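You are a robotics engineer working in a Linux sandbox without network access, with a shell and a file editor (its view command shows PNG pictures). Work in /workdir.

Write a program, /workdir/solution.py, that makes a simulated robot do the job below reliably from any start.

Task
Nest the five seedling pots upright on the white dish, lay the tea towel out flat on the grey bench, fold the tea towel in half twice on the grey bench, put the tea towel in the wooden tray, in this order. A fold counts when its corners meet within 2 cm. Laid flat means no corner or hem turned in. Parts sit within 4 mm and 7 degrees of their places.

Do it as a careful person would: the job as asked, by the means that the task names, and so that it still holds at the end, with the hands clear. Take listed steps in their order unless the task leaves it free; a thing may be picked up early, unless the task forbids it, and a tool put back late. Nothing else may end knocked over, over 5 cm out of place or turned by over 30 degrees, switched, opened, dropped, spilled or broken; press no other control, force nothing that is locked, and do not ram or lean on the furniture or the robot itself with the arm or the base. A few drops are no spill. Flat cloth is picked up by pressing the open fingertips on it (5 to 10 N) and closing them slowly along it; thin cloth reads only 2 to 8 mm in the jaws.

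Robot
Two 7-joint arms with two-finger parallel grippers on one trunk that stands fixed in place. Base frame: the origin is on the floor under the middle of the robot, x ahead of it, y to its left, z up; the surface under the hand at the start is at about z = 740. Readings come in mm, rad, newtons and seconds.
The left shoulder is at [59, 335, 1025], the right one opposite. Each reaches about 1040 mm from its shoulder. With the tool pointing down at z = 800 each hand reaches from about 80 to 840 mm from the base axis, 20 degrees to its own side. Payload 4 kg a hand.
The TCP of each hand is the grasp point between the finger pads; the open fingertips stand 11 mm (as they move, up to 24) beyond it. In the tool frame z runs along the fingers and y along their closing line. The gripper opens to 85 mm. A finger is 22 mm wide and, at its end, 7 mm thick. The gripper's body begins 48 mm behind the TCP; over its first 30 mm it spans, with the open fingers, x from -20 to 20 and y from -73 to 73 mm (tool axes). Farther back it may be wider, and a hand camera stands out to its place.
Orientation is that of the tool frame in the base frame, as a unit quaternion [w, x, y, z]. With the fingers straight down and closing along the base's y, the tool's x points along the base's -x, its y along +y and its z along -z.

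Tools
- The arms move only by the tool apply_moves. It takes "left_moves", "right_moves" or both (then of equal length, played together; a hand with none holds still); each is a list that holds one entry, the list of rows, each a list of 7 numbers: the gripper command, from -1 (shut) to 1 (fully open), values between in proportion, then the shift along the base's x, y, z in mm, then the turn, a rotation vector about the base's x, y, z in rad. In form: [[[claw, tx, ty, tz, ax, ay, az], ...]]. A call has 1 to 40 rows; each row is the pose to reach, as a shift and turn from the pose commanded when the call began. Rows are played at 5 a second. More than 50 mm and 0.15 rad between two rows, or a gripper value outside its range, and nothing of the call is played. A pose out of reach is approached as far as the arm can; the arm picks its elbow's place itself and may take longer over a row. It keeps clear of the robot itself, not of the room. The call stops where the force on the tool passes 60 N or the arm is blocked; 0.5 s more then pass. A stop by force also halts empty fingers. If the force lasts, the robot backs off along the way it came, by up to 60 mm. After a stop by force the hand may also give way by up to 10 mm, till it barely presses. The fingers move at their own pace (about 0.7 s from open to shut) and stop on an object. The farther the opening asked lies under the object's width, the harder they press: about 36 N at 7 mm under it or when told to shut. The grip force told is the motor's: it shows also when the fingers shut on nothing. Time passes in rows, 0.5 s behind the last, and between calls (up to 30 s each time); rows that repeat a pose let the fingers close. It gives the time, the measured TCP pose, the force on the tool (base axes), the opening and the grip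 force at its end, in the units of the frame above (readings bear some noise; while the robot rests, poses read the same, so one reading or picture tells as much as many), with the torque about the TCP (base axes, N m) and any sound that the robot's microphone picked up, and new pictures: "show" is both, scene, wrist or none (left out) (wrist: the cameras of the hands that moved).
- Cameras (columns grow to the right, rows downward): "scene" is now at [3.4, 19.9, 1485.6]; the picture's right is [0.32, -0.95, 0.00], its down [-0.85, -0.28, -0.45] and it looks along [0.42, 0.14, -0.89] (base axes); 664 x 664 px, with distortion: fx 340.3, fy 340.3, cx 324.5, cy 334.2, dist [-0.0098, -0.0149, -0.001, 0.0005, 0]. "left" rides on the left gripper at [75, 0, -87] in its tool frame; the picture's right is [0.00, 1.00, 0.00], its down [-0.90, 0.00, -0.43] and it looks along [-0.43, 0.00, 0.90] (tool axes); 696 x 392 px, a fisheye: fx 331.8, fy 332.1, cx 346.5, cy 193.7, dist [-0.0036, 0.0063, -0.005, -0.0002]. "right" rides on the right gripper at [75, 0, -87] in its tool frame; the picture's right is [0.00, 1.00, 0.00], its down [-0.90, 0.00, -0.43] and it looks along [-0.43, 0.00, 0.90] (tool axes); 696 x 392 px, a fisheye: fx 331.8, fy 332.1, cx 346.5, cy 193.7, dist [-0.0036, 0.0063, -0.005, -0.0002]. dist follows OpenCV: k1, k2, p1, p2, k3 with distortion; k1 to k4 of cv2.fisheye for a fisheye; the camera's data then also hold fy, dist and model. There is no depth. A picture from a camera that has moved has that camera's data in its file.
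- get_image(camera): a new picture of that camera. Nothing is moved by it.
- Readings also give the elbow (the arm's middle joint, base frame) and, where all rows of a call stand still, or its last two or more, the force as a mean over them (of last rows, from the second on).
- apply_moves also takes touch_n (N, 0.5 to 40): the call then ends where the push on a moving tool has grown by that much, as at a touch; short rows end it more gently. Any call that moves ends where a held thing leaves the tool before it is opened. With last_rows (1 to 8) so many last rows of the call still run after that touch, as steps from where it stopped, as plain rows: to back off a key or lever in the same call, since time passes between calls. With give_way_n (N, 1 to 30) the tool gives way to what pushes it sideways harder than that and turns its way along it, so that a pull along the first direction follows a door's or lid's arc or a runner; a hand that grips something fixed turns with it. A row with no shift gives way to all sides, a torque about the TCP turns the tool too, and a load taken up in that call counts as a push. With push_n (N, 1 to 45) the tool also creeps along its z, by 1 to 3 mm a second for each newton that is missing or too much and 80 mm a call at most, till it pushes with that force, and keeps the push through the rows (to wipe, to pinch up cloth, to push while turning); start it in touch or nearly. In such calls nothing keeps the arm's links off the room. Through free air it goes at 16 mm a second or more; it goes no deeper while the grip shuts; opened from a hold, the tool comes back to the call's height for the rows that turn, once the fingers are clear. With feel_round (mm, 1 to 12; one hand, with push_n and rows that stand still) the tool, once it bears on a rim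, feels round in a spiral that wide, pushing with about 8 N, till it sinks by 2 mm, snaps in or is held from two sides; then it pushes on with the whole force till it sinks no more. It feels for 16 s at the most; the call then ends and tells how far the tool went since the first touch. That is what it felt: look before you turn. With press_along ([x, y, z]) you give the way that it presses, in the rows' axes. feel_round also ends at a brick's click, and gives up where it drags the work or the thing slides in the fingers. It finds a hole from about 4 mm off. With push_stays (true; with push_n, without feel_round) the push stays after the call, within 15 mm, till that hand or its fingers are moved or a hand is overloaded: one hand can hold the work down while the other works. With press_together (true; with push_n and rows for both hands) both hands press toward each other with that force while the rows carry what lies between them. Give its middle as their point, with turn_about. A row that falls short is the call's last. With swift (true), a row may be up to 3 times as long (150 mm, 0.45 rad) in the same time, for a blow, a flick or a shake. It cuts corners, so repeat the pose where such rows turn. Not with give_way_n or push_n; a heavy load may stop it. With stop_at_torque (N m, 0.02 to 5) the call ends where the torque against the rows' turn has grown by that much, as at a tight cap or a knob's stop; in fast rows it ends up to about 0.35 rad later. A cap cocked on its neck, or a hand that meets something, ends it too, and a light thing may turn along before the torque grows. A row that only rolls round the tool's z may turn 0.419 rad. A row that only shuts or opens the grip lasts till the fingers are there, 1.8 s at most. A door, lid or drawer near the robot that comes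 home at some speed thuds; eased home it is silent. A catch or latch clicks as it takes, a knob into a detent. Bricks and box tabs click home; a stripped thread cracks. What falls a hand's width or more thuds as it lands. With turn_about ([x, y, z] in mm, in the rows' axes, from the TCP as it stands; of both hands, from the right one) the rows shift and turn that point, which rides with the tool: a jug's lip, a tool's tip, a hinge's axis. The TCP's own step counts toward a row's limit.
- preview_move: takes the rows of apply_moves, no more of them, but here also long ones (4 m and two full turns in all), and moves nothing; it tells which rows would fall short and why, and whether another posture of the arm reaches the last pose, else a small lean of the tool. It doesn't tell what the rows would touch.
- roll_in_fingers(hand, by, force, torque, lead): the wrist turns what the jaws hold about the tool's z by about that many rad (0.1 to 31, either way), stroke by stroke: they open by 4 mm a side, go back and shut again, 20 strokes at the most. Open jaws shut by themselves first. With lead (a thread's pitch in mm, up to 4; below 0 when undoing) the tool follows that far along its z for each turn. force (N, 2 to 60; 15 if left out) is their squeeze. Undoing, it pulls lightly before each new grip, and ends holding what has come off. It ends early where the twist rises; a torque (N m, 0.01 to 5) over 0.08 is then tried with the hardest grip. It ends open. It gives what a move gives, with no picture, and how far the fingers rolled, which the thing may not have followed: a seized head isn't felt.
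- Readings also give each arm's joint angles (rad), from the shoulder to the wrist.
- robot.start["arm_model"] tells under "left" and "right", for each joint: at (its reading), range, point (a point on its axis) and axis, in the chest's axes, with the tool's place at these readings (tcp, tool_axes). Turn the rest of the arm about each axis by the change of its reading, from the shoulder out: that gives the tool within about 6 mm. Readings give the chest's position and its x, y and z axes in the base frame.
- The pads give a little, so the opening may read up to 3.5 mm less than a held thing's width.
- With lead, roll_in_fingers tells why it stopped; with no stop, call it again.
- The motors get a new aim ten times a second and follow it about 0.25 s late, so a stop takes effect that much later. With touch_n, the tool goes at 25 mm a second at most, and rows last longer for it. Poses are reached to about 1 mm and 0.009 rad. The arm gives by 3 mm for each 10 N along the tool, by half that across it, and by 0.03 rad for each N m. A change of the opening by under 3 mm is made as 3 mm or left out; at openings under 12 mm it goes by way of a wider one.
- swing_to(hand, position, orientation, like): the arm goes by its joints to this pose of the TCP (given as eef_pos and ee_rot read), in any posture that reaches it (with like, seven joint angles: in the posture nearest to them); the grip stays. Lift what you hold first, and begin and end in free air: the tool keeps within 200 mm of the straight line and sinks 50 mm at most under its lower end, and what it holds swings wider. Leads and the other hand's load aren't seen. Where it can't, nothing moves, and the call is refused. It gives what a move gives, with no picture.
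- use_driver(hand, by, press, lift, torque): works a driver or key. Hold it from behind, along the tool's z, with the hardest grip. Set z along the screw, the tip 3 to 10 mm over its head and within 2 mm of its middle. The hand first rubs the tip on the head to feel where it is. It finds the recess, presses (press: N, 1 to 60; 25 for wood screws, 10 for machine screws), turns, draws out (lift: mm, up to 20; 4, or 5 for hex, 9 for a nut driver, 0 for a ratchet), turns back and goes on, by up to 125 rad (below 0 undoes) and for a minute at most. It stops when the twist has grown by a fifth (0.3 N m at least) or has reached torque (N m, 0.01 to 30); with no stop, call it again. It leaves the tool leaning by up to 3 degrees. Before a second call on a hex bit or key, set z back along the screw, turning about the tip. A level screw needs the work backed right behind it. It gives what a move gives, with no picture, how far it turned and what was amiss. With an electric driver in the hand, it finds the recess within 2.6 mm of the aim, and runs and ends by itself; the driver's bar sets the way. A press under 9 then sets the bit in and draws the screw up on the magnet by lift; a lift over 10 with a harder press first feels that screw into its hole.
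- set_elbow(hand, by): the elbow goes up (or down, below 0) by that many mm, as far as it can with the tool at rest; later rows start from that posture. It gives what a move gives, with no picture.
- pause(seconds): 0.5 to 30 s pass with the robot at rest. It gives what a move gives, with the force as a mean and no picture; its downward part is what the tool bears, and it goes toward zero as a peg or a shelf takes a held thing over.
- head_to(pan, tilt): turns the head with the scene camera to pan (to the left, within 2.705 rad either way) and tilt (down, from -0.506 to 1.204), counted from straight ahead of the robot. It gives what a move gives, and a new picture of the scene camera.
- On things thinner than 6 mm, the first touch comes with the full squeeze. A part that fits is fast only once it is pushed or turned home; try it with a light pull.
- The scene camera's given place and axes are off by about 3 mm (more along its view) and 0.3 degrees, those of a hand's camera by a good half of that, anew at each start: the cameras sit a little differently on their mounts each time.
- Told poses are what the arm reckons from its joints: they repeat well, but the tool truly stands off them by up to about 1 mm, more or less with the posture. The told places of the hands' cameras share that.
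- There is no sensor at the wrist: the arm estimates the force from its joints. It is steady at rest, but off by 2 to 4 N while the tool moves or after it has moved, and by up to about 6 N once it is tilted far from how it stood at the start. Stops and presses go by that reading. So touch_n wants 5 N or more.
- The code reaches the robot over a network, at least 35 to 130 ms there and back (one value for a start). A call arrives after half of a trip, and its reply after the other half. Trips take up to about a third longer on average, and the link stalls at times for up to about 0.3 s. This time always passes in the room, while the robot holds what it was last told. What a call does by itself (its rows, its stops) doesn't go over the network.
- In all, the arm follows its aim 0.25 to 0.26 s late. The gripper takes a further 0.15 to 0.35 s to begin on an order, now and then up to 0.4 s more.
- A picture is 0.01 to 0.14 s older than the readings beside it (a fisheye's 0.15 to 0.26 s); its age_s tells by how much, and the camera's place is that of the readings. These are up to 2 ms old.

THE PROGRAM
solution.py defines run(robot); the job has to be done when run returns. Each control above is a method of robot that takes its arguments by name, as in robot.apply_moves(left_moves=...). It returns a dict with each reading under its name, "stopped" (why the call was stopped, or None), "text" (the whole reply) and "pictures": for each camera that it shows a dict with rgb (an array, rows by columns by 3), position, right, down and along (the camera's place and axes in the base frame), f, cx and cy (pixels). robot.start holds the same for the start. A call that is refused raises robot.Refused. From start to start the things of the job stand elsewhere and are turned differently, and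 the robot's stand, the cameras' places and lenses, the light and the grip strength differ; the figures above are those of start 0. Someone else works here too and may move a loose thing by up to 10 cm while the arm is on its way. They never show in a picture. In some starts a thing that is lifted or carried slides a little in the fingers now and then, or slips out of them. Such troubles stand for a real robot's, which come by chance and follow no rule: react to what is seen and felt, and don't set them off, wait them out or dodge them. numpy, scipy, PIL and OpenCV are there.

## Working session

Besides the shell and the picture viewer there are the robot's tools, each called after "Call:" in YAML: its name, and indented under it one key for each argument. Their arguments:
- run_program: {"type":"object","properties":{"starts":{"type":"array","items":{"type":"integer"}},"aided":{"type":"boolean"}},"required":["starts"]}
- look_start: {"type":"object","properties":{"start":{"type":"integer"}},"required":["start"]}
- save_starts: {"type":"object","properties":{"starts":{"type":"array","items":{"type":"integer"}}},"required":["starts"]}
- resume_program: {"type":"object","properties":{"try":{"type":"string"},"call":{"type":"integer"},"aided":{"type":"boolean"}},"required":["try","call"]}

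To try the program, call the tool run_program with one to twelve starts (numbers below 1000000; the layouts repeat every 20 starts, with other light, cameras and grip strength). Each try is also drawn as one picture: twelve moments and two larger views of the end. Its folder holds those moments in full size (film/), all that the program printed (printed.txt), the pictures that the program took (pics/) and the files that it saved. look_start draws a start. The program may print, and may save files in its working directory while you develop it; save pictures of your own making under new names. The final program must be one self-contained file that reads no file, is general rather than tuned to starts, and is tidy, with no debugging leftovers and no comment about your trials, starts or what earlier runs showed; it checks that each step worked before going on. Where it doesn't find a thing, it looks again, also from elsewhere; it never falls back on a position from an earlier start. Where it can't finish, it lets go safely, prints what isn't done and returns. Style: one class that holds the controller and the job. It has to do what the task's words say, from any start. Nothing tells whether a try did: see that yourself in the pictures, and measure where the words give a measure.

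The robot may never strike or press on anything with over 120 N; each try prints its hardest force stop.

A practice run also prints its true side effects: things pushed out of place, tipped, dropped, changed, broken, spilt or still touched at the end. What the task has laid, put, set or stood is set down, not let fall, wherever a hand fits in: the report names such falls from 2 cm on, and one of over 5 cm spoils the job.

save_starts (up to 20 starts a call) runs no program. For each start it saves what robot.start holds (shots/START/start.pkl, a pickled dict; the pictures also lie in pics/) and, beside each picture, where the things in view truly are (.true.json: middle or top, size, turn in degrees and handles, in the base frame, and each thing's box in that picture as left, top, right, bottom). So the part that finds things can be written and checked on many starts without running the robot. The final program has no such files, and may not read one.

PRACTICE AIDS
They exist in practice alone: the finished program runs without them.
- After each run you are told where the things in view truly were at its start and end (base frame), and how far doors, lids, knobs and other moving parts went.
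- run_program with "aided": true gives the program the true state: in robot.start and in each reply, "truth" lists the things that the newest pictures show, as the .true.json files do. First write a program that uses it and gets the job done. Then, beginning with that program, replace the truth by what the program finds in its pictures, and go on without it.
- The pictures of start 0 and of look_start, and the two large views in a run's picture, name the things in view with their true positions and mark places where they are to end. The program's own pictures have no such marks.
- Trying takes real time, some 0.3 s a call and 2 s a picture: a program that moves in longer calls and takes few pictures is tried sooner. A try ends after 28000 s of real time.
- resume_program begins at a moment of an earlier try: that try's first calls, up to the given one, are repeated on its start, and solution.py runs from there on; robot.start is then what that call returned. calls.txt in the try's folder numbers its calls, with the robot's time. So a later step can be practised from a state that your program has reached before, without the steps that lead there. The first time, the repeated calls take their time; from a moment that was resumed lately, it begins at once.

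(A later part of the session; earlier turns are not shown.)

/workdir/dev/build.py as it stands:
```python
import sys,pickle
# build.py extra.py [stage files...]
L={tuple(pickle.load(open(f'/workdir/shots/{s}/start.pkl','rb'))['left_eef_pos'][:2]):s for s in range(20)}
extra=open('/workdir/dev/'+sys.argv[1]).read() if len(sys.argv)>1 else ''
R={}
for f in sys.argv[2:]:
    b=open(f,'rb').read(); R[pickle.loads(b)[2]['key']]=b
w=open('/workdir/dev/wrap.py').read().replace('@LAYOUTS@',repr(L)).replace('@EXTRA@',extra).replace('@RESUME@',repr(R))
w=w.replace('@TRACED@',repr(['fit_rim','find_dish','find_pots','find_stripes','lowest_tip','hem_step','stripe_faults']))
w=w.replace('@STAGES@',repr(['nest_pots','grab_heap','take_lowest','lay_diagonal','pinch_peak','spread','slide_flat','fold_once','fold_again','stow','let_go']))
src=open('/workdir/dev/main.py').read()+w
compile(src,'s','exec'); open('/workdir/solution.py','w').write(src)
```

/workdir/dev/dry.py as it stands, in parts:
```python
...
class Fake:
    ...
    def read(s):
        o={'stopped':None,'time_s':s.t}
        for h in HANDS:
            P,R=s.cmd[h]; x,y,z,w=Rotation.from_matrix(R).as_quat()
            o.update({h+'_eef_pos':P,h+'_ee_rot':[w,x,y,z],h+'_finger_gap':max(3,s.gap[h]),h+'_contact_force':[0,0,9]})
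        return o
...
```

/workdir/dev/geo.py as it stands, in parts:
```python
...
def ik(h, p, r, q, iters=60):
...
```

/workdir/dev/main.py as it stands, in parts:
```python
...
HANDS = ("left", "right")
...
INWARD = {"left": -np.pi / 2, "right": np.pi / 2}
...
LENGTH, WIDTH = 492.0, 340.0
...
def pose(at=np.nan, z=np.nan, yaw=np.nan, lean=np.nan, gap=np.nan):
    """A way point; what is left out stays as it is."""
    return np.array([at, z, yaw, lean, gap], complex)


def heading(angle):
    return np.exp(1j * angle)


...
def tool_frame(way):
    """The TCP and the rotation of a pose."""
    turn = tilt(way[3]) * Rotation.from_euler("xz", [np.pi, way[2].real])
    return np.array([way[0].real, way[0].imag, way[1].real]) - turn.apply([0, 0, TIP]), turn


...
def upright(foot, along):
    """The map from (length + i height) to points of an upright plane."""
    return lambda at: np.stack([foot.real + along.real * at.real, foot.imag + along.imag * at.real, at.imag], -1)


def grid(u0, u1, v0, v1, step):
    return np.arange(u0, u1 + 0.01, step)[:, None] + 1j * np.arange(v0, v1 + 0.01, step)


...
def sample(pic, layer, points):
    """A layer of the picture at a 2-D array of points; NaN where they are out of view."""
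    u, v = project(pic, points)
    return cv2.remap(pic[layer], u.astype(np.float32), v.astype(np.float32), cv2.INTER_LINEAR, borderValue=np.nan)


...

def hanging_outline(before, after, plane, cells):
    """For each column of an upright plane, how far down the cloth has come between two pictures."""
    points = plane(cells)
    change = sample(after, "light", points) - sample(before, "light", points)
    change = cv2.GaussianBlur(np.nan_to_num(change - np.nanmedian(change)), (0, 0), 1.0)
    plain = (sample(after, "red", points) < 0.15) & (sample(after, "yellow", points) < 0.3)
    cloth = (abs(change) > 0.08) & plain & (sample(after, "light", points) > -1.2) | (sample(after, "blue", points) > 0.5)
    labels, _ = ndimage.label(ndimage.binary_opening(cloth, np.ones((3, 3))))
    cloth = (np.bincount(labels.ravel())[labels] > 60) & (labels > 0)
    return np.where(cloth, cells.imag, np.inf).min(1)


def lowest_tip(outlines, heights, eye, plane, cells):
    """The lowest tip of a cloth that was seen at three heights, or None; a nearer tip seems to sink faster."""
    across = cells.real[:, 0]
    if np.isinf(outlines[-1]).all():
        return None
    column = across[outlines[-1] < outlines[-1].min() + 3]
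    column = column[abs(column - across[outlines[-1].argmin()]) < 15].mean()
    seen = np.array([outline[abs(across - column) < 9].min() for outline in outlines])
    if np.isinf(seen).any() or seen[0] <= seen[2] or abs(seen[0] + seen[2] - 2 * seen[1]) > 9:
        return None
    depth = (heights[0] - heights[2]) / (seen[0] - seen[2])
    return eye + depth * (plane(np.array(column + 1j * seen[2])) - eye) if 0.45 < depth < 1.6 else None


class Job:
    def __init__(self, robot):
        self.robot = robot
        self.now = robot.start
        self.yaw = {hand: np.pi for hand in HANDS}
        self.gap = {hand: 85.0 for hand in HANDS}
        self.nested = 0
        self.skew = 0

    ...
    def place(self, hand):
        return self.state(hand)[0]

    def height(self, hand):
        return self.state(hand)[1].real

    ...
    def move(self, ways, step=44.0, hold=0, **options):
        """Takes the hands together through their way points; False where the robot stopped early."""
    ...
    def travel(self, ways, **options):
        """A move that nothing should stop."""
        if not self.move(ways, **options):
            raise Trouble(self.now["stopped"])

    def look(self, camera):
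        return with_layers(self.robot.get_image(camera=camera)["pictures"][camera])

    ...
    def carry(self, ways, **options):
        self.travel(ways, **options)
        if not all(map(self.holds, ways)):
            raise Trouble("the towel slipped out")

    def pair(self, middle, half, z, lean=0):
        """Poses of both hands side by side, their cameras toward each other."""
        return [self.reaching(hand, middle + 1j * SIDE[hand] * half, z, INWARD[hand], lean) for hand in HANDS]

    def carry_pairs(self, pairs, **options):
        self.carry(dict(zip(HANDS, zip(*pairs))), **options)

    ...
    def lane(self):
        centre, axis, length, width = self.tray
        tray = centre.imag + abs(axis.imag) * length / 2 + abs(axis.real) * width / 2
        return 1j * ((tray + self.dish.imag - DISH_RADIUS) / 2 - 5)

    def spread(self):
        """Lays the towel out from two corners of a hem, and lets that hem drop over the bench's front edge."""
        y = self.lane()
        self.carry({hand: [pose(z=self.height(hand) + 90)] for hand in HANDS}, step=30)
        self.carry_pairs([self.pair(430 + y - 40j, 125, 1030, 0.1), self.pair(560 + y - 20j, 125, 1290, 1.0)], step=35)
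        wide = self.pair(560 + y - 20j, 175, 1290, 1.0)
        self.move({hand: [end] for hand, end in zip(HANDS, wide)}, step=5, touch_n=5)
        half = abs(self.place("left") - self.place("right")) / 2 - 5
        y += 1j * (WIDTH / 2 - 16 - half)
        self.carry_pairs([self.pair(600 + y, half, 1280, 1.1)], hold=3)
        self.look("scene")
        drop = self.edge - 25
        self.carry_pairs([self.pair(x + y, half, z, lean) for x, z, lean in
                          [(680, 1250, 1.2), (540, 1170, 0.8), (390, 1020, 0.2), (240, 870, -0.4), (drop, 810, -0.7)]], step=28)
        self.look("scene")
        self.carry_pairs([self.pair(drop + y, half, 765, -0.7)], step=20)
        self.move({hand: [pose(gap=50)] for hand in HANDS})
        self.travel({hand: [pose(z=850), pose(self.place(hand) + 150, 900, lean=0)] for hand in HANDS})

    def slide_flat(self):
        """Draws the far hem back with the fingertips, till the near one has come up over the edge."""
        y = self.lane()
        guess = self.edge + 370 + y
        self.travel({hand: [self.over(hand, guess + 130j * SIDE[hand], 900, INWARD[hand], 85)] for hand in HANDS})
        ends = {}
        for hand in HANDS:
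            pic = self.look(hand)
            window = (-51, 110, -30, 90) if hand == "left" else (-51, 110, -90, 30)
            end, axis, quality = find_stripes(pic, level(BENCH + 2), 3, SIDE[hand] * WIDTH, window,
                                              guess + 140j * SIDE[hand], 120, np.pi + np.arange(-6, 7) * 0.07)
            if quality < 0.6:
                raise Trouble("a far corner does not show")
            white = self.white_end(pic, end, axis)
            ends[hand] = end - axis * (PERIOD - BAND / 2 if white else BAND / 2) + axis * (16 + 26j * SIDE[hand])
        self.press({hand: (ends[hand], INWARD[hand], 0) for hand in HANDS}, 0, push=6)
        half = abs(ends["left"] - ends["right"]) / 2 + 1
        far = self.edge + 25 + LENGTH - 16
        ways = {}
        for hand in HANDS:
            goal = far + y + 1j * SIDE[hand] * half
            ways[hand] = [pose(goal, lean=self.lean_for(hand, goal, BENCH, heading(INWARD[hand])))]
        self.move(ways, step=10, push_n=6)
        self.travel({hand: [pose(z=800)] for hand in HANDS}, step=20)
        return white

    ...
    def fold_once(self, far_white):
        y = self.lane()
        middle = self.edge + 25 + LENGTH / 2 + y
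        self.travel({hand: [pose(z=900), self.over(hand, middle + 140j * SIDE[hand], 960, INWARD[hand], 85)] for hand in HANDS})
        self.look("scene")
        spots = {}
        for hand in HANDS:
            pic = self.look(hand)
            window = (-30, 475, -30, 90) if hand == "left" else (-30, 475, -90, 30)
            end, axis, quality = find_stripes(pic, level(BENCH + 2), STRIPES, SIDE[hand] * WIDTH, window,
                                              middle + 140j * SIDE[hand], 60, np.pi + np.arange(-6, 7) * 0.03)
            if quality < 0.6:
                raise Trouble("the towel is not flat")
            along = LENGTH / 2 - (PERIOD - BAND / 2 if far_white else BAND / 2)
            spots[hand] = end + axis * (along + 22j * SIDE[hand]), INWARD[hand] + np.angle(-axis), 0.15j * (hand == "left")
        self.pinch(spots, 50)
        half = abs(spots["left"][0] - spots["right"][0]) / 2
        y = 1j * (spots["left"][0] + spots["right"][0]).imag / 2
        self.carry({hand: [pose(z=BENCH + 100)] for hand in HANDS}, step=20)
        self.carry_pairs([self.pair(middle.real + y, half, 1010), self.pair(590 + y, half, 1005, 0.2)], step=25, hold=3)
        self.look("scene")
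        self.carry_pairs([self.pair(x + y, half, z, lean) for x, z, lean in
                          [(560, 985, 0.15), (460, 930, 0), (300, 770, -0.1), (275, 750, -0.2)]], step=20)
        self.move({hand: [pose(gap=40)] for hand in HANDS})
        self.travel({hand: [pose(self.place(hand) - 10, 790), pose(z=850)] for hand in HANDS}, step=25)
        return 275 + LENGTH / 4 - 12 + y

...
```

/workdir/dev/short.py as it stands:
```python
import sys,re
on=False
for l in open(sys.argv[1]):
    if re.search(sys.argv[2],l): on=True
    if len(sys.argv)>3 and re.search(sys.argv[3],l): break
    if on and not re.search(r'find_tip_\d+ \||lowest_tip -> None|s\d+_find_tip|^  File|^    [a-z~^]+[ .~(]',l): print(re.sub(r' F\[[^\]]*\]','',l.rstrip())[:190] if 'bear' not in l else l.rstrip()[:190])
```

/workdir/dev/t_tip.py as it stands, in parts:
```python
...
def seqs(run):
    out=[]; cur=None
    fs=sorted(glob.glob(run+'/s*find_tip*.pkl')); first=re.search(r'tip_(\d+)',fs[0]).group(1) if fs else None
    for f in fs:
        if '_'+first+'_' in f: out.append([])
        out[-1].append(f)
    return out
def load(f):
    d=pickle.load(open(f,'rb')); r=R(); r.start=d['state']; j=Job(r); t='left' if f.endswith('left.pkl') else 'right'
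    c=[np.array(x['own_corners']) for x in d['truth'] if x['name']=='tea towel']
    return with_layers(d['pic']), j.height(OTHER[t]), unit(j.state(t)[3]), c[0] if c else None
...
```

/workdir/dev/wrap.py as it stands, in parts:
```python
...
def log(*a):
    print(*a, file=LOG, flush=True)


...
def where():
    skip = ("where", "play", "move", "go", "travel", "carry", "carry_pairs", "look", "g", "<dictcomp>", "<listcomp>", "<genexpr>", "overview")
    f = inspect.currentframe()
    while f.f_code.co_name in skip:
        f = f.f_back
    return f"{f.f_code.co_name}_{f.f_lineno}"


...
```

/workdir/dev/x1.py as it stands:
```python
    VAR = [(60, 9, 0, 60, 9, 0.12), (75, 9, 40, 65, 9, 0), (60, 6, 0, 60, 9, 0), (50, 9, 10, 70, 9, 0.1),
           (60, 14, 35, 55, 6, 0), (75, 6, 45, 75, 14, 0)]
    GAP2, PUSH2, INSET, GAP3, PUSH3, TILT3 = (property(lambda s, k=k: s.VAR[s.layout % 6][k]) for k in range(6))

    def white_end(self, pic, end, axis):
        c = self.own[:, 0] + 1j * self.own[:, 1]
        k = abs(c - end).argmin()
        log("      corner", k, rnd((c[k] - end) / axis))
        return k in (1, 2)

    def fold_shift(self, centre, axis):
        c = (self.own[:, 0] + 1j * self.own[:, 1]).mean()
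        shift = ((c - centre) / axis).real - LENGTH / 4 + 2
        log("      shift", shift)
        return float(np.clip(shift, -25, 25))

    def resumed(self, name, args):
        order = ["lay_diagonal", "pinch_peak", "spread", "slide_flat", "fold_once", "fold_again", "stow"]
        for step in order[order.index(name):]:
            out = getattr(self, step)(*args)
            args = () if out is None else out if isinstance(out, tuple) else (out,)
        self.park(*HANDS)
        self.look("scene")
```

View /workdir/viz/a.png

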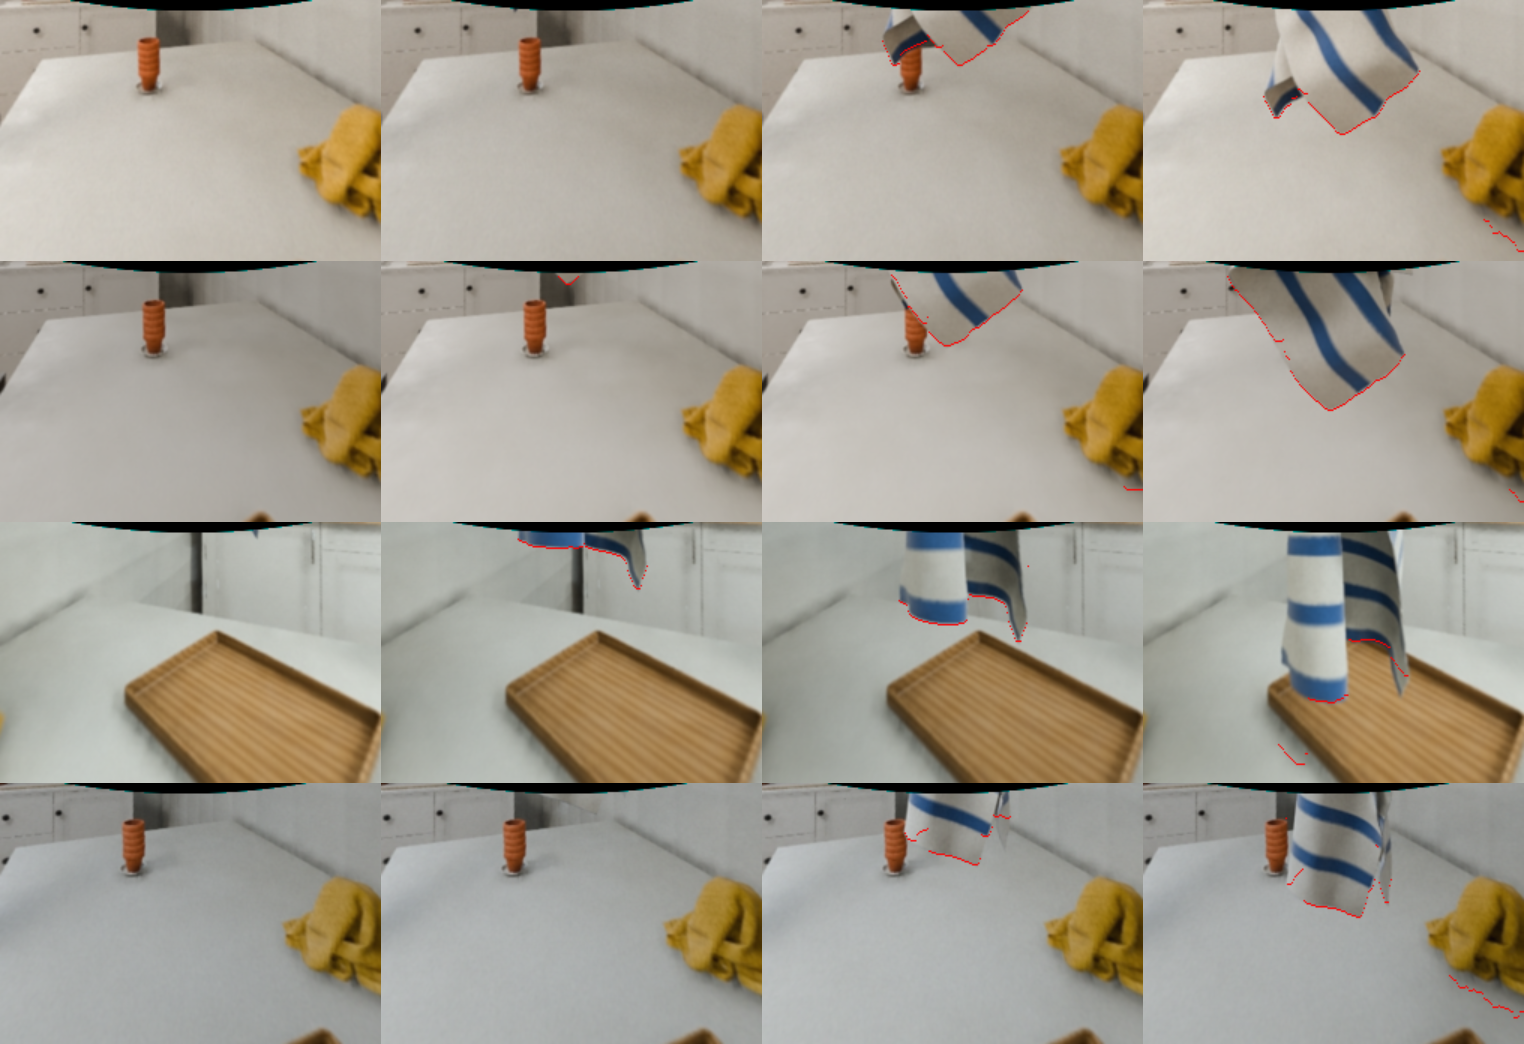

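View /workdir/viz/b.png

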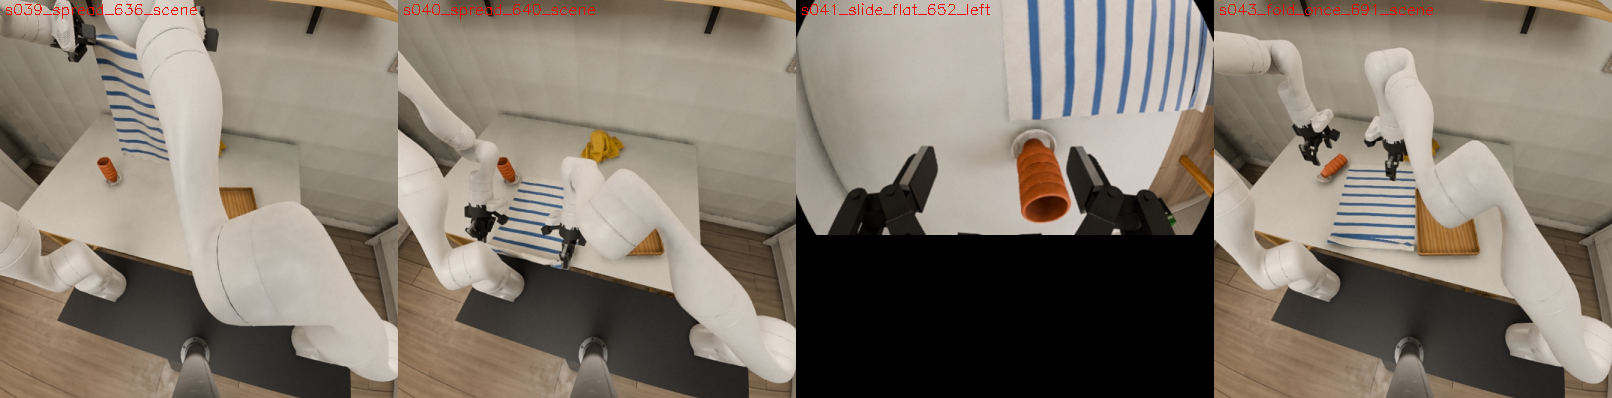

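```bash
cd /workdir && python - <<'EOF'
src=open('/workdir/dev/main.py').read()
a=src.index('def hanging_outline'); b=src.index('class Job:')
src=src[:a]+'''def hanging_outline(before, after, plane, cells):
    """For each column of an upright plane, how far down the cloth has come between two pictures."""
    points = plane(cells)
    light, blue = sample(after, "light", points), sample(after, "blue", points) > 0.5
    change = light - sample(before, "light", points)
    change = cv2.GaussianBlur(np.nan_to_num(change - np.nanmedian(change)), (0, 0), 1.0)
    plain = (sample(after, "red", points) < 0.2) & (sample(after, "yellow", points) < 0.35) & (light > -1.4)
    labels, _ = ndimage.label(ndimage.binary_opening((abs(change) > 0.07) & plain | blue, np.ones((2, 2))))
    joined = np.bincount(labels.ravel(), (blue | (cells.imag > 1020)).ravel()) > 12
    return np.where(joined[labels] & (labels > 0), cells.imag, np.inf).min(1)


def lowest_tip(outlines, heights, eye, plane, cells):
    """The lowest tip of a cloth that was seen at three heights, or None; a nearer tip seems to sink faster."""
    across, last = cells.real[:, 0], outlines[-1]
    tips = []
    for k in np.flatnonzero((last == ndimage.minimum_filter1d(last, 31)) & (last < last.min() + 40)):
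        column = across[(abs(across - across[k]) < 15) & (last < last[k] + 3)].mean()
        seen = np.array([outline[abs(across - column) < 9].min() for outline in outlines])
        if np.isfinite(seen).all() and abs(seen[0] + seen[2] - 2 * seen[1]) < 9:
            depth = (heights[0] - heights[2]) / max(seen[0] - seen[2], 1)
            if 0.45 < depth < 1.6:
                tips.append(eye + depth * (plane(np.array(column + 1j * seen[2])) - eye))
    return min(tips, key=lambda tip: tip[2], default=None)


'''+src[b:]
a=src.index('    def spread'); b=src.index('    def slide_flat')
src=src[:a]+'''    def spread(self):
        """Hangs the towel by two corners of a hem and lays it out from the bench's front edge."""
        y = self.lane()
        self.carry({hand: [pose(z=self.height(hand) + 90)] for hand in HANDS}, step=30)
        self.carry_pairs([self.pair(400 + y - 40j, 125, 1030), self.pair(400 + y, 125, 1280)], step=35)
        wide = self.pair(400 + y, 175, 1280)
        self.move({hand: [end] for hand, end in zip(HANDS, wide)}, step=5, touch_n=5)
        half = abs(self.place("left") - self.place("right")) / 2 - 5
        near, far = self.edge, self.edge + 20 + LENGTH
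        self.carry_pairs([self.pair(near + 60 + y, half, 1260, -0.3), self.pair(near - 25 + y, half, 1220, -0.5)], step=20, hold=4)
        self.look("scene")
        self.carry_pairs([self.pair(x + y, half, z, lean) for x, z, lean in
                          [(near - 20, 1195, -0.5), (near + 80, 1140, -0.4), (near + 270, 990, -0.2), (far - 100, 840, 0),
                           (far - 20, 755, 0)]], step=22)
        self.look("scene")
        self.look("left")
        self.look("right")
        self.move({hand: [pose(gap=50)] for hand in HANDS})
        self.look("left")
        self.look("right")
        self.travel({hand: [pose(self.place(hand) + 10, 780), pose(z=900)] for hand in HANDS}, step=20)

'''+src[b:]
src=src.replace("0.15j * (hand == \"left\")","0.28j * (hand == \"left\")")
open('/workdir/dev/main.py','w').write(src)
x=open('/workdir/dev/x1.py').read()
x+='''
    def slide_flat(self):
        self.look("right")
        c = self.own[:, 0]
        return bool(c[1] > c[0])
'''
open('/workdir/dev/x1.py','w').write(x)
EOF
cat > dev/t_tip2.py <<'EOF'
import sys,glob; sys.path.insert(0,'dev')
from t_tip import *
for run in sorted(glob.glob(sys.argv[1])):
  for k,fs in enumerate(seqs(run)):
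    L=[load(f) for f in fs[-6:]]; O=[];H=[];res=None
    for (b,_,_,_),(p,h,fa,c) in zip(L,L[1:]):
        plane,cells=upright(480+0j,1j*fa),grid(-190,190,800,1060,1.5)
        O.append(hanging_outline(b,p,plane,cells)); H.append(h)
        if len(O)>2:
            res=lowest_tip(O[-3:],H[-3:],p['position'],plane,cells)
            if res is not None: break
    if res is None: print(run[5:],k,'none',[o.min() for o in O[-3:]],'true low',c[:,2].min())
    else:
        i=np.linalg.norm(c-res,axis=1).argmin(); e=res-c[i]; q=complex(*e[:2])/fa
        print(run[5:],k,'corner',i,'above lowest',c[i,2]-c[:,2].min(),'depth %.0f side %.0f z %.0f'%(q.real,q.imag,e[2]),'len',round(h-c[i,2]))
EOF
python dev/t_tip2.py 'runs/012*'; python dev/dry.py 16 | head -20; python dev/build.py x1.py runs/012_start16/stage_122_spread.stage runs/012_start8/stage_128_spread.stage
```

```text
012_start11 0 corner 1 above lowest 1.0 depth -1 side 0 z -1 len 225
012_start11 1 none [np.float64(996.5), np.float64(891.5), np.float64(800.0)] true low 879.0
012_start11 2 corner 1 above lowest 0.0 depth -2 side 1 z -1 len 226
012_start11 3 corner 1 above lowest 0.0 depth -3 side -1 z 0 len 227
012_start11 4 corner 3 above lowest 0.0 depth 8 side -48 z -11 len 464
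012_start11 5 none [np.float64(inf), np.float64(1014.5), np.float64(990.5)] true low 951.0
012_start11 6 none [np.float64(1011.5), np.float64(956.0), np.float64(888.5)] true low 895.0
012_start11 7 corner 1 above lowest 0.0 depth -48 side 19 z 19 len 485
012_start11 8 corner 3 above lowest 0.0 depth 7 side -0 z 0 len 504
012_start11 9 corner 3 above lowest 0.0 depth 14 side -2 z -1 len 504
012_start11 10 corner 0 above lowest 64.0 depth -24 side -53 z -1 len 440
012_start11 11 corner 3 above lowest 0.0 depth 3 side -0 z 1 len 504
012_start13 0 corner 1 above lowest 0.0 depth 4 side -3 z -5 len 219
012_start13 1 corner 1 above lowest 0.0 depth 0 side -3 z -1 len 219
012_start13 2 corner 1 above lowest 0.0 depth -3 side -5 z 0 len 220
012_start13 3 none [np.float64(inf), np.float64(974.0), np.float64(909.5)] true low 940.0
012_start15 0 none [np.float64(inf), np.float64(1025.0), np.float64(1002.5)] true low 988.0
012_start15 1 none [np.float64(996.5), np.float64(945.5), np.float64(800.0)] true low 877.0
012_start15 2 corner 1 above lowest 0.0 depth 4 side 1 z 1 len 229
012_start15 3 corner 0 above lowest 24.0 depth -67 side -6 z -42 len 431
012_start15 4 none [np.float64(957.5), np.float64(876.5), np.float64(807.5)] true low 858.0
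012_start15 5 none [np.float64(1013.0), np.float64(968.0), np.float64(882.5)] true low 913.0
012_start15 6 corner 1 above lowest 0.0 depth -3 side -9 z 6 len 468
012_start15 7 none [np.float64(1005.5), np.float64(959.0), np.float64(888.5)] true low 881.0
012_start15 8 none [np.float64(1010.0), np.float64(962.0), np.float64(890.0)] true low 881.0
012_start15 9 corner 0 above lowest 96.0 depth -104 side 86 z -19 len 403
012_start15 10 corner 2 above lowest 0.0 depth -18 side 6 z 16 len 468
012_start15 11 corner 2 above lowest 0.0 depth 5 side 6 z 0 len 468
012_start15 12 corner 2 above lowest 0.0 depth 6 side 3 z 0 len 468
012_start15 13 none [np.float64(1040.0), np.float64(978.5), np.float64(926.0)] true low 911.0
012_start16 0 corner 1 above lowest 0.0 depth -5 side 1 z 7 len 369
012_start16 1 corner 3 above lowest 0.0 depth 0 side -8 z 3 len 525
012_start6 0 corner 0 above lowest 0.0 depth 2 side 2 z -2 len 224
012_start6 1 none [np.float64(993.5), np.float64(927.5), np.float64(800.0)] true low 882.0
012_start6 2 none [np.float64(inf), np.float64(995.0), np.float64(927.5)] true low 938.0
012_start6 3 none [np.float64(inf), np.float64(996.5), np.float64(927.5)] true low 938.0
012_start8 0 corner 0 above lowest 0.0 depth -5 side 1 z -1 len 223
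012_start8 1 corner 2 above lowest 0.0 depth -11 side -4 z 6 len 536
16 time 259
    ('spread', 630, 'clash') -28.84
    ('spread', 630, 'left short') 22.67
    ('spread', 632, 'left short') 22.91
    ('spread', 635, 'left short') 74.03
    ('spread', 635, 'right short') 9.95
    ('spread', 635, 'clash') 74.86
    ('spread', 637, 'left short') 45.03
    ('spread', 637, 'clash') 55.87
    ('fold_once', 693, 'clash') 7.9
    ('press', 495, 'clash') 21.53
    ('bear_down', 501, 'clash') 6.09
    ('pinch', 507, 'clash') 6.09
    ('fold_once', 708, 'clash') 23.0
    ('fold_once', 709, 'clash') 26.99
    ('fold_once', 711, 'clash') 73.31
    ('fold_once', 713, 'clash') 15.12
    ('fold_once', 714, 'clash') 71.03
    ('view_fold', 732, 'clash') 79.05
    ('view_fold', 733, 'clash') -38.75
```

```bash
cd /workdir && sed -n 20,61p dev/geo.py; cat > dev/t_ik.py <<'EOF'
import sys,pickle; sys.path.insert(0,'dev')
import numpy as np, geo
from main import *
def best(h,p):
    t,r=tool_frame(p); out=[]
    for q0 in ([-0.3,0.3,0,1.4,0,1.3,0],[-1,0.5,0,1.6,0,1.3,0],[0.8,0.3,0,1.4,0,1.3,0],[-1.5,0.6,0.8,1.6,0,1.5,0]):
        q,e,er=geo.ik(h,t,r,np.array(q0,float),80); out.append((e+100*er>1,abs(q[5]),q))
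    return min(out,key=lambda o:o[:2])
for h,y in (('left',356),('left',470),('right',55),('right',165)):
  for x in (160,200,240):
    s=''
    for l in (0.3,0.6,0.9,1.2,1.5):
        bad,j6,q=best(h,pose(x+1j*y,1200,INWARD[h],l*heading(INWARD[h]),0)); s+=f" | {l}: "+('--' if bad else f"j2 {q[1]:.1f} j3 {q[2]:.1f} j4 {q[3]:.1f} j6 {q[5]:.2f}")
    print(h,y,x,s)
EOF
python dev/t_ik.py; python dev/t_tip.py 012_start6:1 012_start15:1 012_start15:4 012_start11:4;  python dev/short.py runs/012_start11/log.txt '== take_lowest' Traceback | grep -v hand_over | cut -c1-150 | head -44
```

```text
        v = b * s + k[2] * (r2 + 2 * b * b) + 2 * k[3] * a * b
    return np.stack([pic["f"] * u + pic["cx"], pic["fy"] * v + pic["cy"]], -1)

def ortho(pic, x0, x1, y0, y1, z=741, res=1.0):
    xs = np.arange(x1, x0, -res); ys = np.arange(y1, y0, -res)
    X, Y = np.meshgrid(xs, ys, indexing="ij")
    uv = project(pic, np.stack([X, Y, np.full_like(X, z)], -1)).astype(np.float32)
    return cv2.remap(pic["rgb"], uv[..., 0], uv[..., 1], cv2.INTER_CUBIC)

def load(f):
    return pickle.load(open(f, "rb"))

MODEL = load("/workdir/shots/0/start.pkl")["arm_model"]
CHEST = np.array([0, 0, 1024.7])

def fk(h, q):
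    m = MODEL[h]
    R, t = np.eye(3), np.zeros(3)
    pts, axes = [], []
    for p, a, q0, qi in zip(m["point"], m["axis"], m["at"], q):
        p, a = np.array(p), np.array(a)
        pts.append(R @ p + t + CHEST); axes.append(R @ a)
        Ri = Rot.from_rotvec(a * (qi - q0)).as_matrix()
        t = R @ (p - Ri @ p) + t
        R = R @ Ri
    return R @ m["tcp"] + t + CHEST, R @ np.array(m["tool_axes"]).T, np.array(pts), np.array(axes)

def ik(h, p, r, q, iters=60):
    q = np.array(q, float)
    lo, hi = np.array(MODEL[h]["range"]).T
    for _ in range(iters):
        P, R, pts, axes = fk(h, q)
        e = np.r_[(p - P) / 300, Rot.from_matrix(r.as_matrix() @ R.T).as_rotvec()]
        if np.linalg.norm(e) < 1e-3: break
        J = np.vstack([np.cross(axes, P - pts).T / 300, axes.T])
        free = np.ones(7)
        for _ in range(2):
            Jf = J * free
            dq = Jf.T @ np.linalg.solve(Jf @ Jf.T + 0.003 * np.eye(6), e)
            free = free * ~(((q <= lo + 0.02) & (dq < 0)) | ((q >= hi - 0.02) & (dq > 0)))
        q = np.clip(q + dq * min(1, 0.3 / max(np.abs(dq).max(), 1e-9)), lo + 0.02, hi - 0.02)
    return q, np.linalg.norm(e[:3]) * 300, np.linalg.norm(e[3:])
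left 356 160  | 0.3: j2 -0.6 j3 0.5 j4 1.6 j6 2.00 | 0.6: j2 -0.7 j3 0.8 j4 1.7 j6 1.95 | 0.9: j2 -0.8 j3 1.0 j4 1.7 j6 1.90 | 1.2: j2 -1.0 j3 1.2 j4 1.8 j6 1.82 | 1.5: j2 -1.1 j3 1.3 j4 2.0 j6 1.72
left 356 200  | 0.3: j2 -0.5 j3 0.6 j4 1.6 j6 1.95 | 0.6: j2 -0.6 j3 0.9 j4 1.6 j6 1.93 | 0.9: j2 -0.7 j3 1.2 j4 1.7 j6 1.89 | 1.2: j2 -0.8 j3 1.3 j4 1.8 j6 1.82 | 1.5: j2 -1.0 j3 1.5 j4 1.9 j6 1.73
left 356 240  | 0.3: j2 -0.4 j3 0.7 j4 1.5 j6 1.92 | 0.6: j2 -0.4 j3 1.1 j4 1.6 j6 1.93 | 0.9: j2 -0.5 j3 1.4 j4 1.7 j6 1.92 | 1.2: j2 -0.7 j3 1.6 j4 1.8 j6 1.86 | 1.5: j2 -0.9 j3 1.7 j4 1.9 j6 1.77
left 470 160  | 0.3: -- | 0.6: -- | 0.9: -- | 1.2: j2 1.3 j3 -2.1 j4 1.5 j6 2.02 | 1.5: j2 1.8 j3 2.8 j4 1.6 j6 1.95
left 470 200  | 0.3: -- | 0.6: -- | 0.9: -- | 1.2: j2 1.1 j3 -1.8 j4 1.4 j6 2.02 | 1.5: j2 1.1 j3 -1.5 j4 1.5 j6 2.01
left 470 240  | 0.3: j2 -0.3 j3 1.2 j4 1.4 j6 2.00 | 0.6: -- | 0.9: -- | 1.2: j2 1.0 j3 -1.6 j4 1.4 j6 2.02 | 1.5: j2 1.8 j3 3.0 j4 1.5 j6 1.96
right 55 160  | 0.3: j2 0.0 j3 -1.2 j4 1.3 j6 1.52 | 0.6: j2 -0.2 j3 -0.1 j4 1.7 j6 1.18 | 0.9: j2 -0.4 j3 0.0 j4 2.0 j6 0.87 | 1.2: j2 -0.5 j3 0.3 j4 2.3 j6 0.50 | 1.5: --
right 55 200  | 0.3: j2 0.1 j3 -1.0 j4 1.3 j6 1.53 | 0.6: j2 -0.2 j3 -0.1 j4 1.6 j6 1.21 | 0.9: j2 -0.3 j3 0.1 j4 1.9 j6 0.94 | 1.2: j2 -0.4 j3 0.4 j4 2.2 j6 0.70 | 1.5: j2 -0.2 j3 -0.1 j4 2.5 j6 1.29
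right 55 240  | 0.3: j2 0.1 j3 -0.9 j4 1.2 j6 1.54 | 0.6: j2 -0.1 j3 -0.1 j4 1.6 j6 1.24 | 0.9: j2 -0.2 j3 0.2 j4 1.9 j6 1.01 | 1.2: j2 -0.3 j3 0.4 j4 2.2 j6 0.89 | 1.5: j2 -0.2 j3 0.8 j4 2.5 j6 1.17
right 165 160  | 0.3: j2 0.3 j3 -0.3 j4 1.0 j6 1.56 | 0.6: j2 0.1 j3 -1.3 j4 1.4 j6 1.08 | 0.9: j2 -0.1 j3 -0.1 j4 1.8 j6 0.69 | 1.2: j2 -0.2 j3 0.4 j4 2.2 j6 0.34 | 1.5: j2 -0.9 j3 1.1 j4 2.5 j6 -0.77
right 165 200  | 0.3: j2 0.3 j3 -0.3 j4 1.0 j6 1.58 | 0.6: j2 0.2 j3 -1.1 j4 1.4 j6 1.10 | 0.9: j2 -0.1 j3 -0.1 j4 1.8 j6 0.75 | 1.2: j2 0.5 j3 -2.0 j4 2.1 j6 -0.10 | 1.5: j2 0.5 j3 -1.7 j4 2.3 j6 0.54
right 165 240  | 0.3: j2 0.3 j3 -0.2 j4 0.9 j6 1.60 | 0.6: j2 0.2 j3 -1.0 j4 1.3 j6 1.13 | 0.9: j2 0.4 j3 -1.8 j4 1.7 j6 -0.66 | 1.2: j2 0.6 j3 -1.9 j4 2.0 j6 -0.16 | 1.5: j2 0.6 j3 -1.7 j4 2.3 j6 0.46
012_start6 1270 inf -190.0 [[424.0, 30.0, 1048.0], [473.0, -51.0, 1073.0]]
012_start6 1215 993.5 62.0 [[424.0, 29.0, 993.0], [473.0, -52.0, 1018.0]]
012_start6 1160 927.5 -20.5 [[425.0, 29.0, 937.0], [473.0, -52.0, 962.0]]
012_start6 1105 800.0 -178.0 [[425.0, 30.0, 882.0], [473.0, -53.0, 908.0]]
012_start15 1270 1029.5 -82.0 [[513.0, -77.0, 1041.0], [478.0, 32.0, 1042.0]]
012_start15 1216 996.5 -79.0 [[514.0, -80.0, 987.0], [478.0, 32.0, 988.0]]
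012_start15 1160 945.5 -55.0 [[516.0, -79.0, 931.0], [479.0, 32.0, 933.0]]
012_start15 1106 800.0 -190.0 [[514.0, -78.0, 877.0], [478.0, 32.0, 878.0]]
012_start15 1490 1011.5 -17.5 [[475.0, -51.0, 1023.0], [491.0, 10.0, 1080.0]]
012_start15 1435 957.5 -40.0 [[480.0, -54.0, 968.0], [493.0, 12.0, 1025.0]]
012_start15 1380 876.5 -17.5 [[477.0, -52.0, 913.0], [493.0, 10.0, 970.0]]
012_start15 1325 807.5 -29.5 [[479.0, -53.0, 858.0], [493.0, 12.0, 915.0]]
012_start11 1545 inf -190.0 [[534.0, 34.0, 1083.0], [541.0, -24.0, 1119.0]]
012_start11 1490 1008.5 21.5 [[529.0, 38.0, 1027.0], [544.0, -20.0, 1064.0]]
012_start11 1435 953.0 3.5 [[530.0, 36.0, 971.0], [547.0, -20.0, 1009.0]]
012_start11 1381 894.5 3.5 [[527.0, 37.0, 917.0], [544.0, -20.0, 955.0]]
== take_lowest(left) after call 78
      lowest_tip -> (494.2, -74.4, 878.9)
211s/594 take_lowest_566 | l 480.4-0.1j z1108.9 gap 5.2 gf 34
215s/613 take_lowest_568 | r 501.9-56.0j z899.8 gap 85.0 gf 0
    s059_take_lowest_569_right [[475, 29, 883], [500, -71, 882], [453, -68, 965], [454, 36, 1109]] open 0.09
217s/624 take_lowest_570 | r 501.5-56.1j z899.7 gap 1.8 gf 34
    s060_take_lowest_571_right [[472, 28, 883], [496, -71, 885], [459, -74, 966], [454, 36, 1109]] open 0.08
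== take_lowest(right) after call 168
      lowest_tip -> (482.8, 13.3, 905.2)
240s/723 take_lowest_568 | l 488.7-6.4j z921.5 gap 85.0 gf 0
    s066_take_lowest_569_left [[548, -25, 955], [470, -14, 1367], [445, -54, 1279], [535, 19, 918]] open 0.09
245s/741 take_lowest_570 | l 488.5-6.2j z921.4 gap 3.5 gf 5
    s067_take_lowest_571_left [[546, -14, 954], [470, -13, 1366], [443, -52, 1281], [523, -6, 914]] open 0.09
== take_lowest(left) after call 186
      lowest_tip -> (394.4, 5.80, 911.2)
288s/898 take_lowest_568 | r 394.1+26.3j z927.8 gap 85.0 gf 0
    s082_take_lowest_569_right [[509, -92, 1168], [413, 49, 895], [485, 11, 970], [506, -18, 1368]] open 0.11
290s/906 take_lowest_570 | r 394.2+25.9j z927.9 gap 2.1 gf 34
    s083_take_lowest_571_right [[509, -91, 1167], [422, 65, 896], [484, 11, 969], [506, -18, 1368]] open 0.11
== take_lowest(right) after call 224
```

View /workdir/viz/a.png

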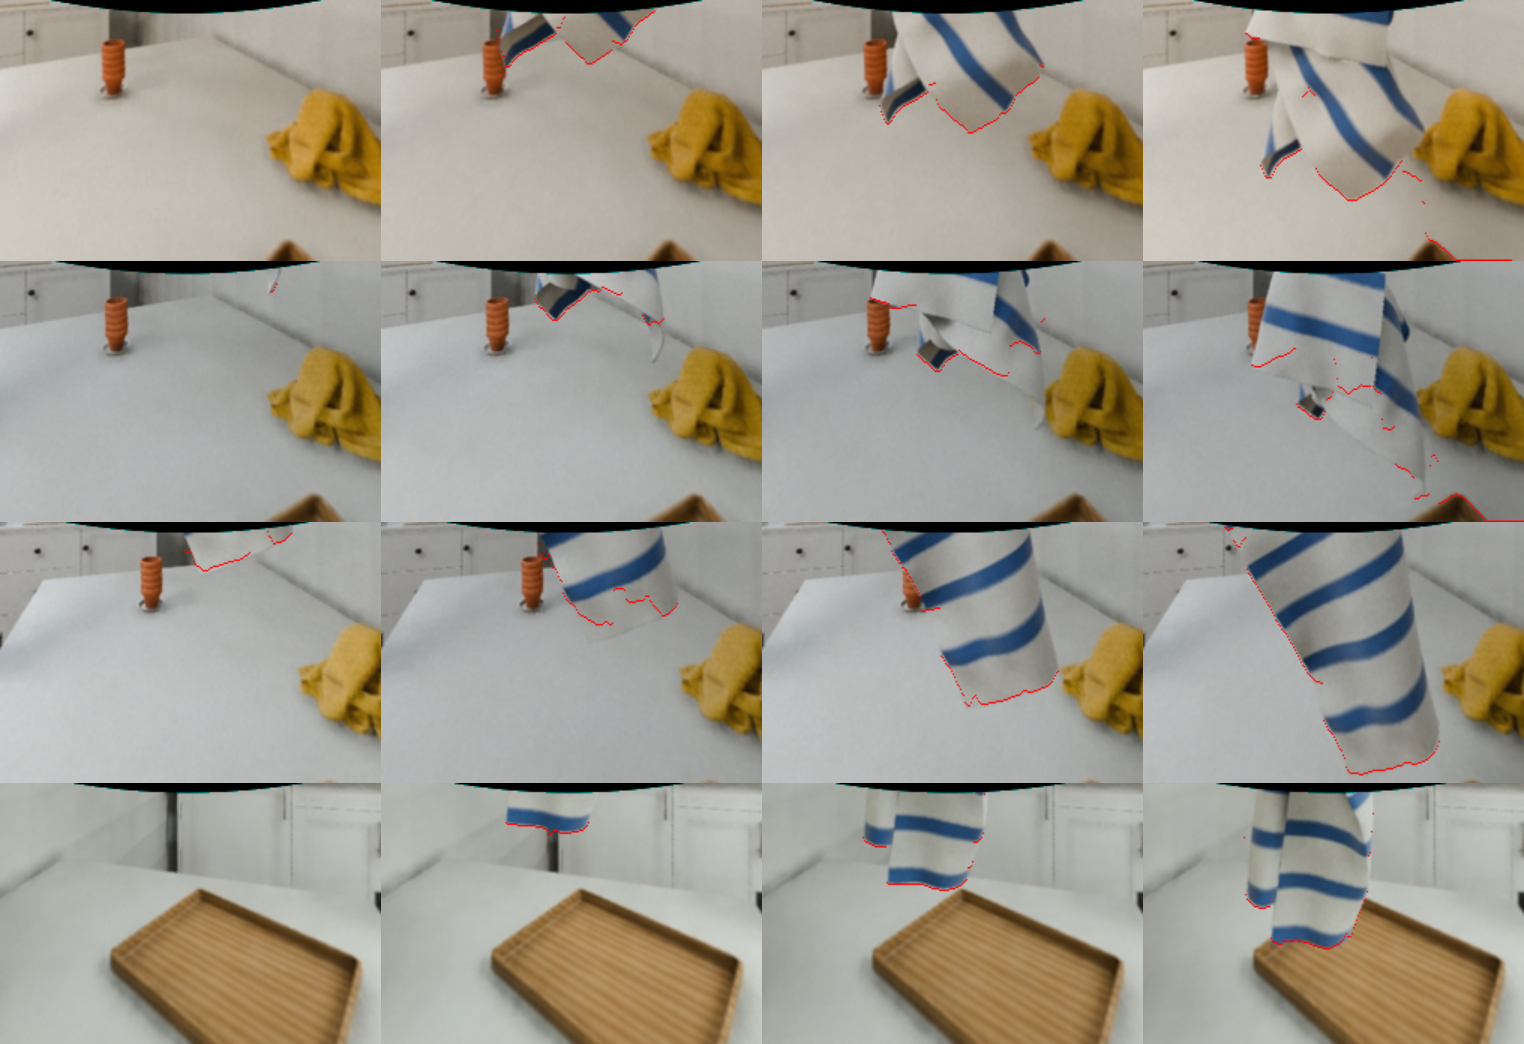

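```bash
cd /workdir && cat > dev/t_grad.py <<'EOF'
import sys; sys.path.insert(0,'dev')
from t_tip import *
rows=[]
for a in sys.argv[1:]:
    run,k=a.split(':'); fs=seqs('runs/'+run)[int(k)][-3:]; L=[load(f) for f in fs]; ims=[]
    for (b,_,_,_),(p,h,fa,c) in zip(L,L[1:]):
        pts=upright(480+0j,1j*fa)(grid(-190,190,800,1060,1.5))
        d=np.log(sample(p,'colour',pts)/sample(b,'colour',pts)); d=np.nan_to_num(d-np.nanmedian(d,(0,1)))
        g=np.sqrt(sum(ndimage.gaussian_gradient_magnitude(d[...,k],1.2)**2 for k in range(3))/3)
        print(a,np.median(g), np.percentile(g,80))
        for im in (np.clip(128+d*128/0.12,0,255),np.dstack([np.clip(g/0.012*255,0,255)]*3)):
            ims.append(cv2.resize(np.rot90(im.astype(np.uint8))[:,::-1,::-1].copy(),None,fx=1.5,fy=1.5))
    rows.append(np.hstack(ims))
cv2.imwrite('viz/a.png',np.vstack(rows))
EOF
python dev/t_grad.py 012_start6:1 012_start15:1 012_start15:4 012_start15:7 012_start11:6
```

```text
012_start6:1 0.0034091582 0.017167617
012_start6:1 0.0039720573 0.030501433
012_start15:1 0.003579031 0.018176975
012_start15:1 0.0041614627 0.02758018
012_start15:4 0.0035233488 0.012767113
012_start15:4 0.0044469284 0.02468921
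012_start15:7 0.003385322 0.0073048365
012_start15:7 0.0039577833 0.010702745
012_start11:6 0.003008214 0.0070176115
012_start11:6 0.0035171825 0.010829925/workdir/dev/t_grad.py:8: RuntimeWarning: divide by zero encountered in divide
  d=np.log(sample(p,'colour',pts)/sample(b,'colour',pts)); d=np.nan_to_num(d-np.nanmedian(d,(0,1)))
/workdir/dev/t_grad.py:8: RuntimeWarning: invalid value encountered in divide
  d=np.log(sample(p,'colour',pts)/sample(b,'colour',pts)); d=np.nan_to_num(d-np.nanmedian(d,(0,1)))
scipy/ndimage/_filters.py:1184: RuntimeWarning: overflow encountered in multiply
  np.multiply(output, output, output)
scipy/ndimage/_filters.py:1188: RuntimeWarning: overflow encountered in multiply
  np.multiply(tmp, tmp, tmp)
/workdir/dev/t_grad.py:11: RuntimeWarning: overflow encountered in multiply
  for im in (np.clip(128+d*128/0.12,0,255),np.dstack([np.clip(g/0.012*255,0,255)]*3)):
/workdir/dev/t_grad.py:8: RuntimeWarning: divide by zero encountered in log
  d=np.log(sample(p,'colour',pts)/sample(b,'colour',pts)); d=np.nan_to_num(d-np.nanmedian(d,(0,1)))
```

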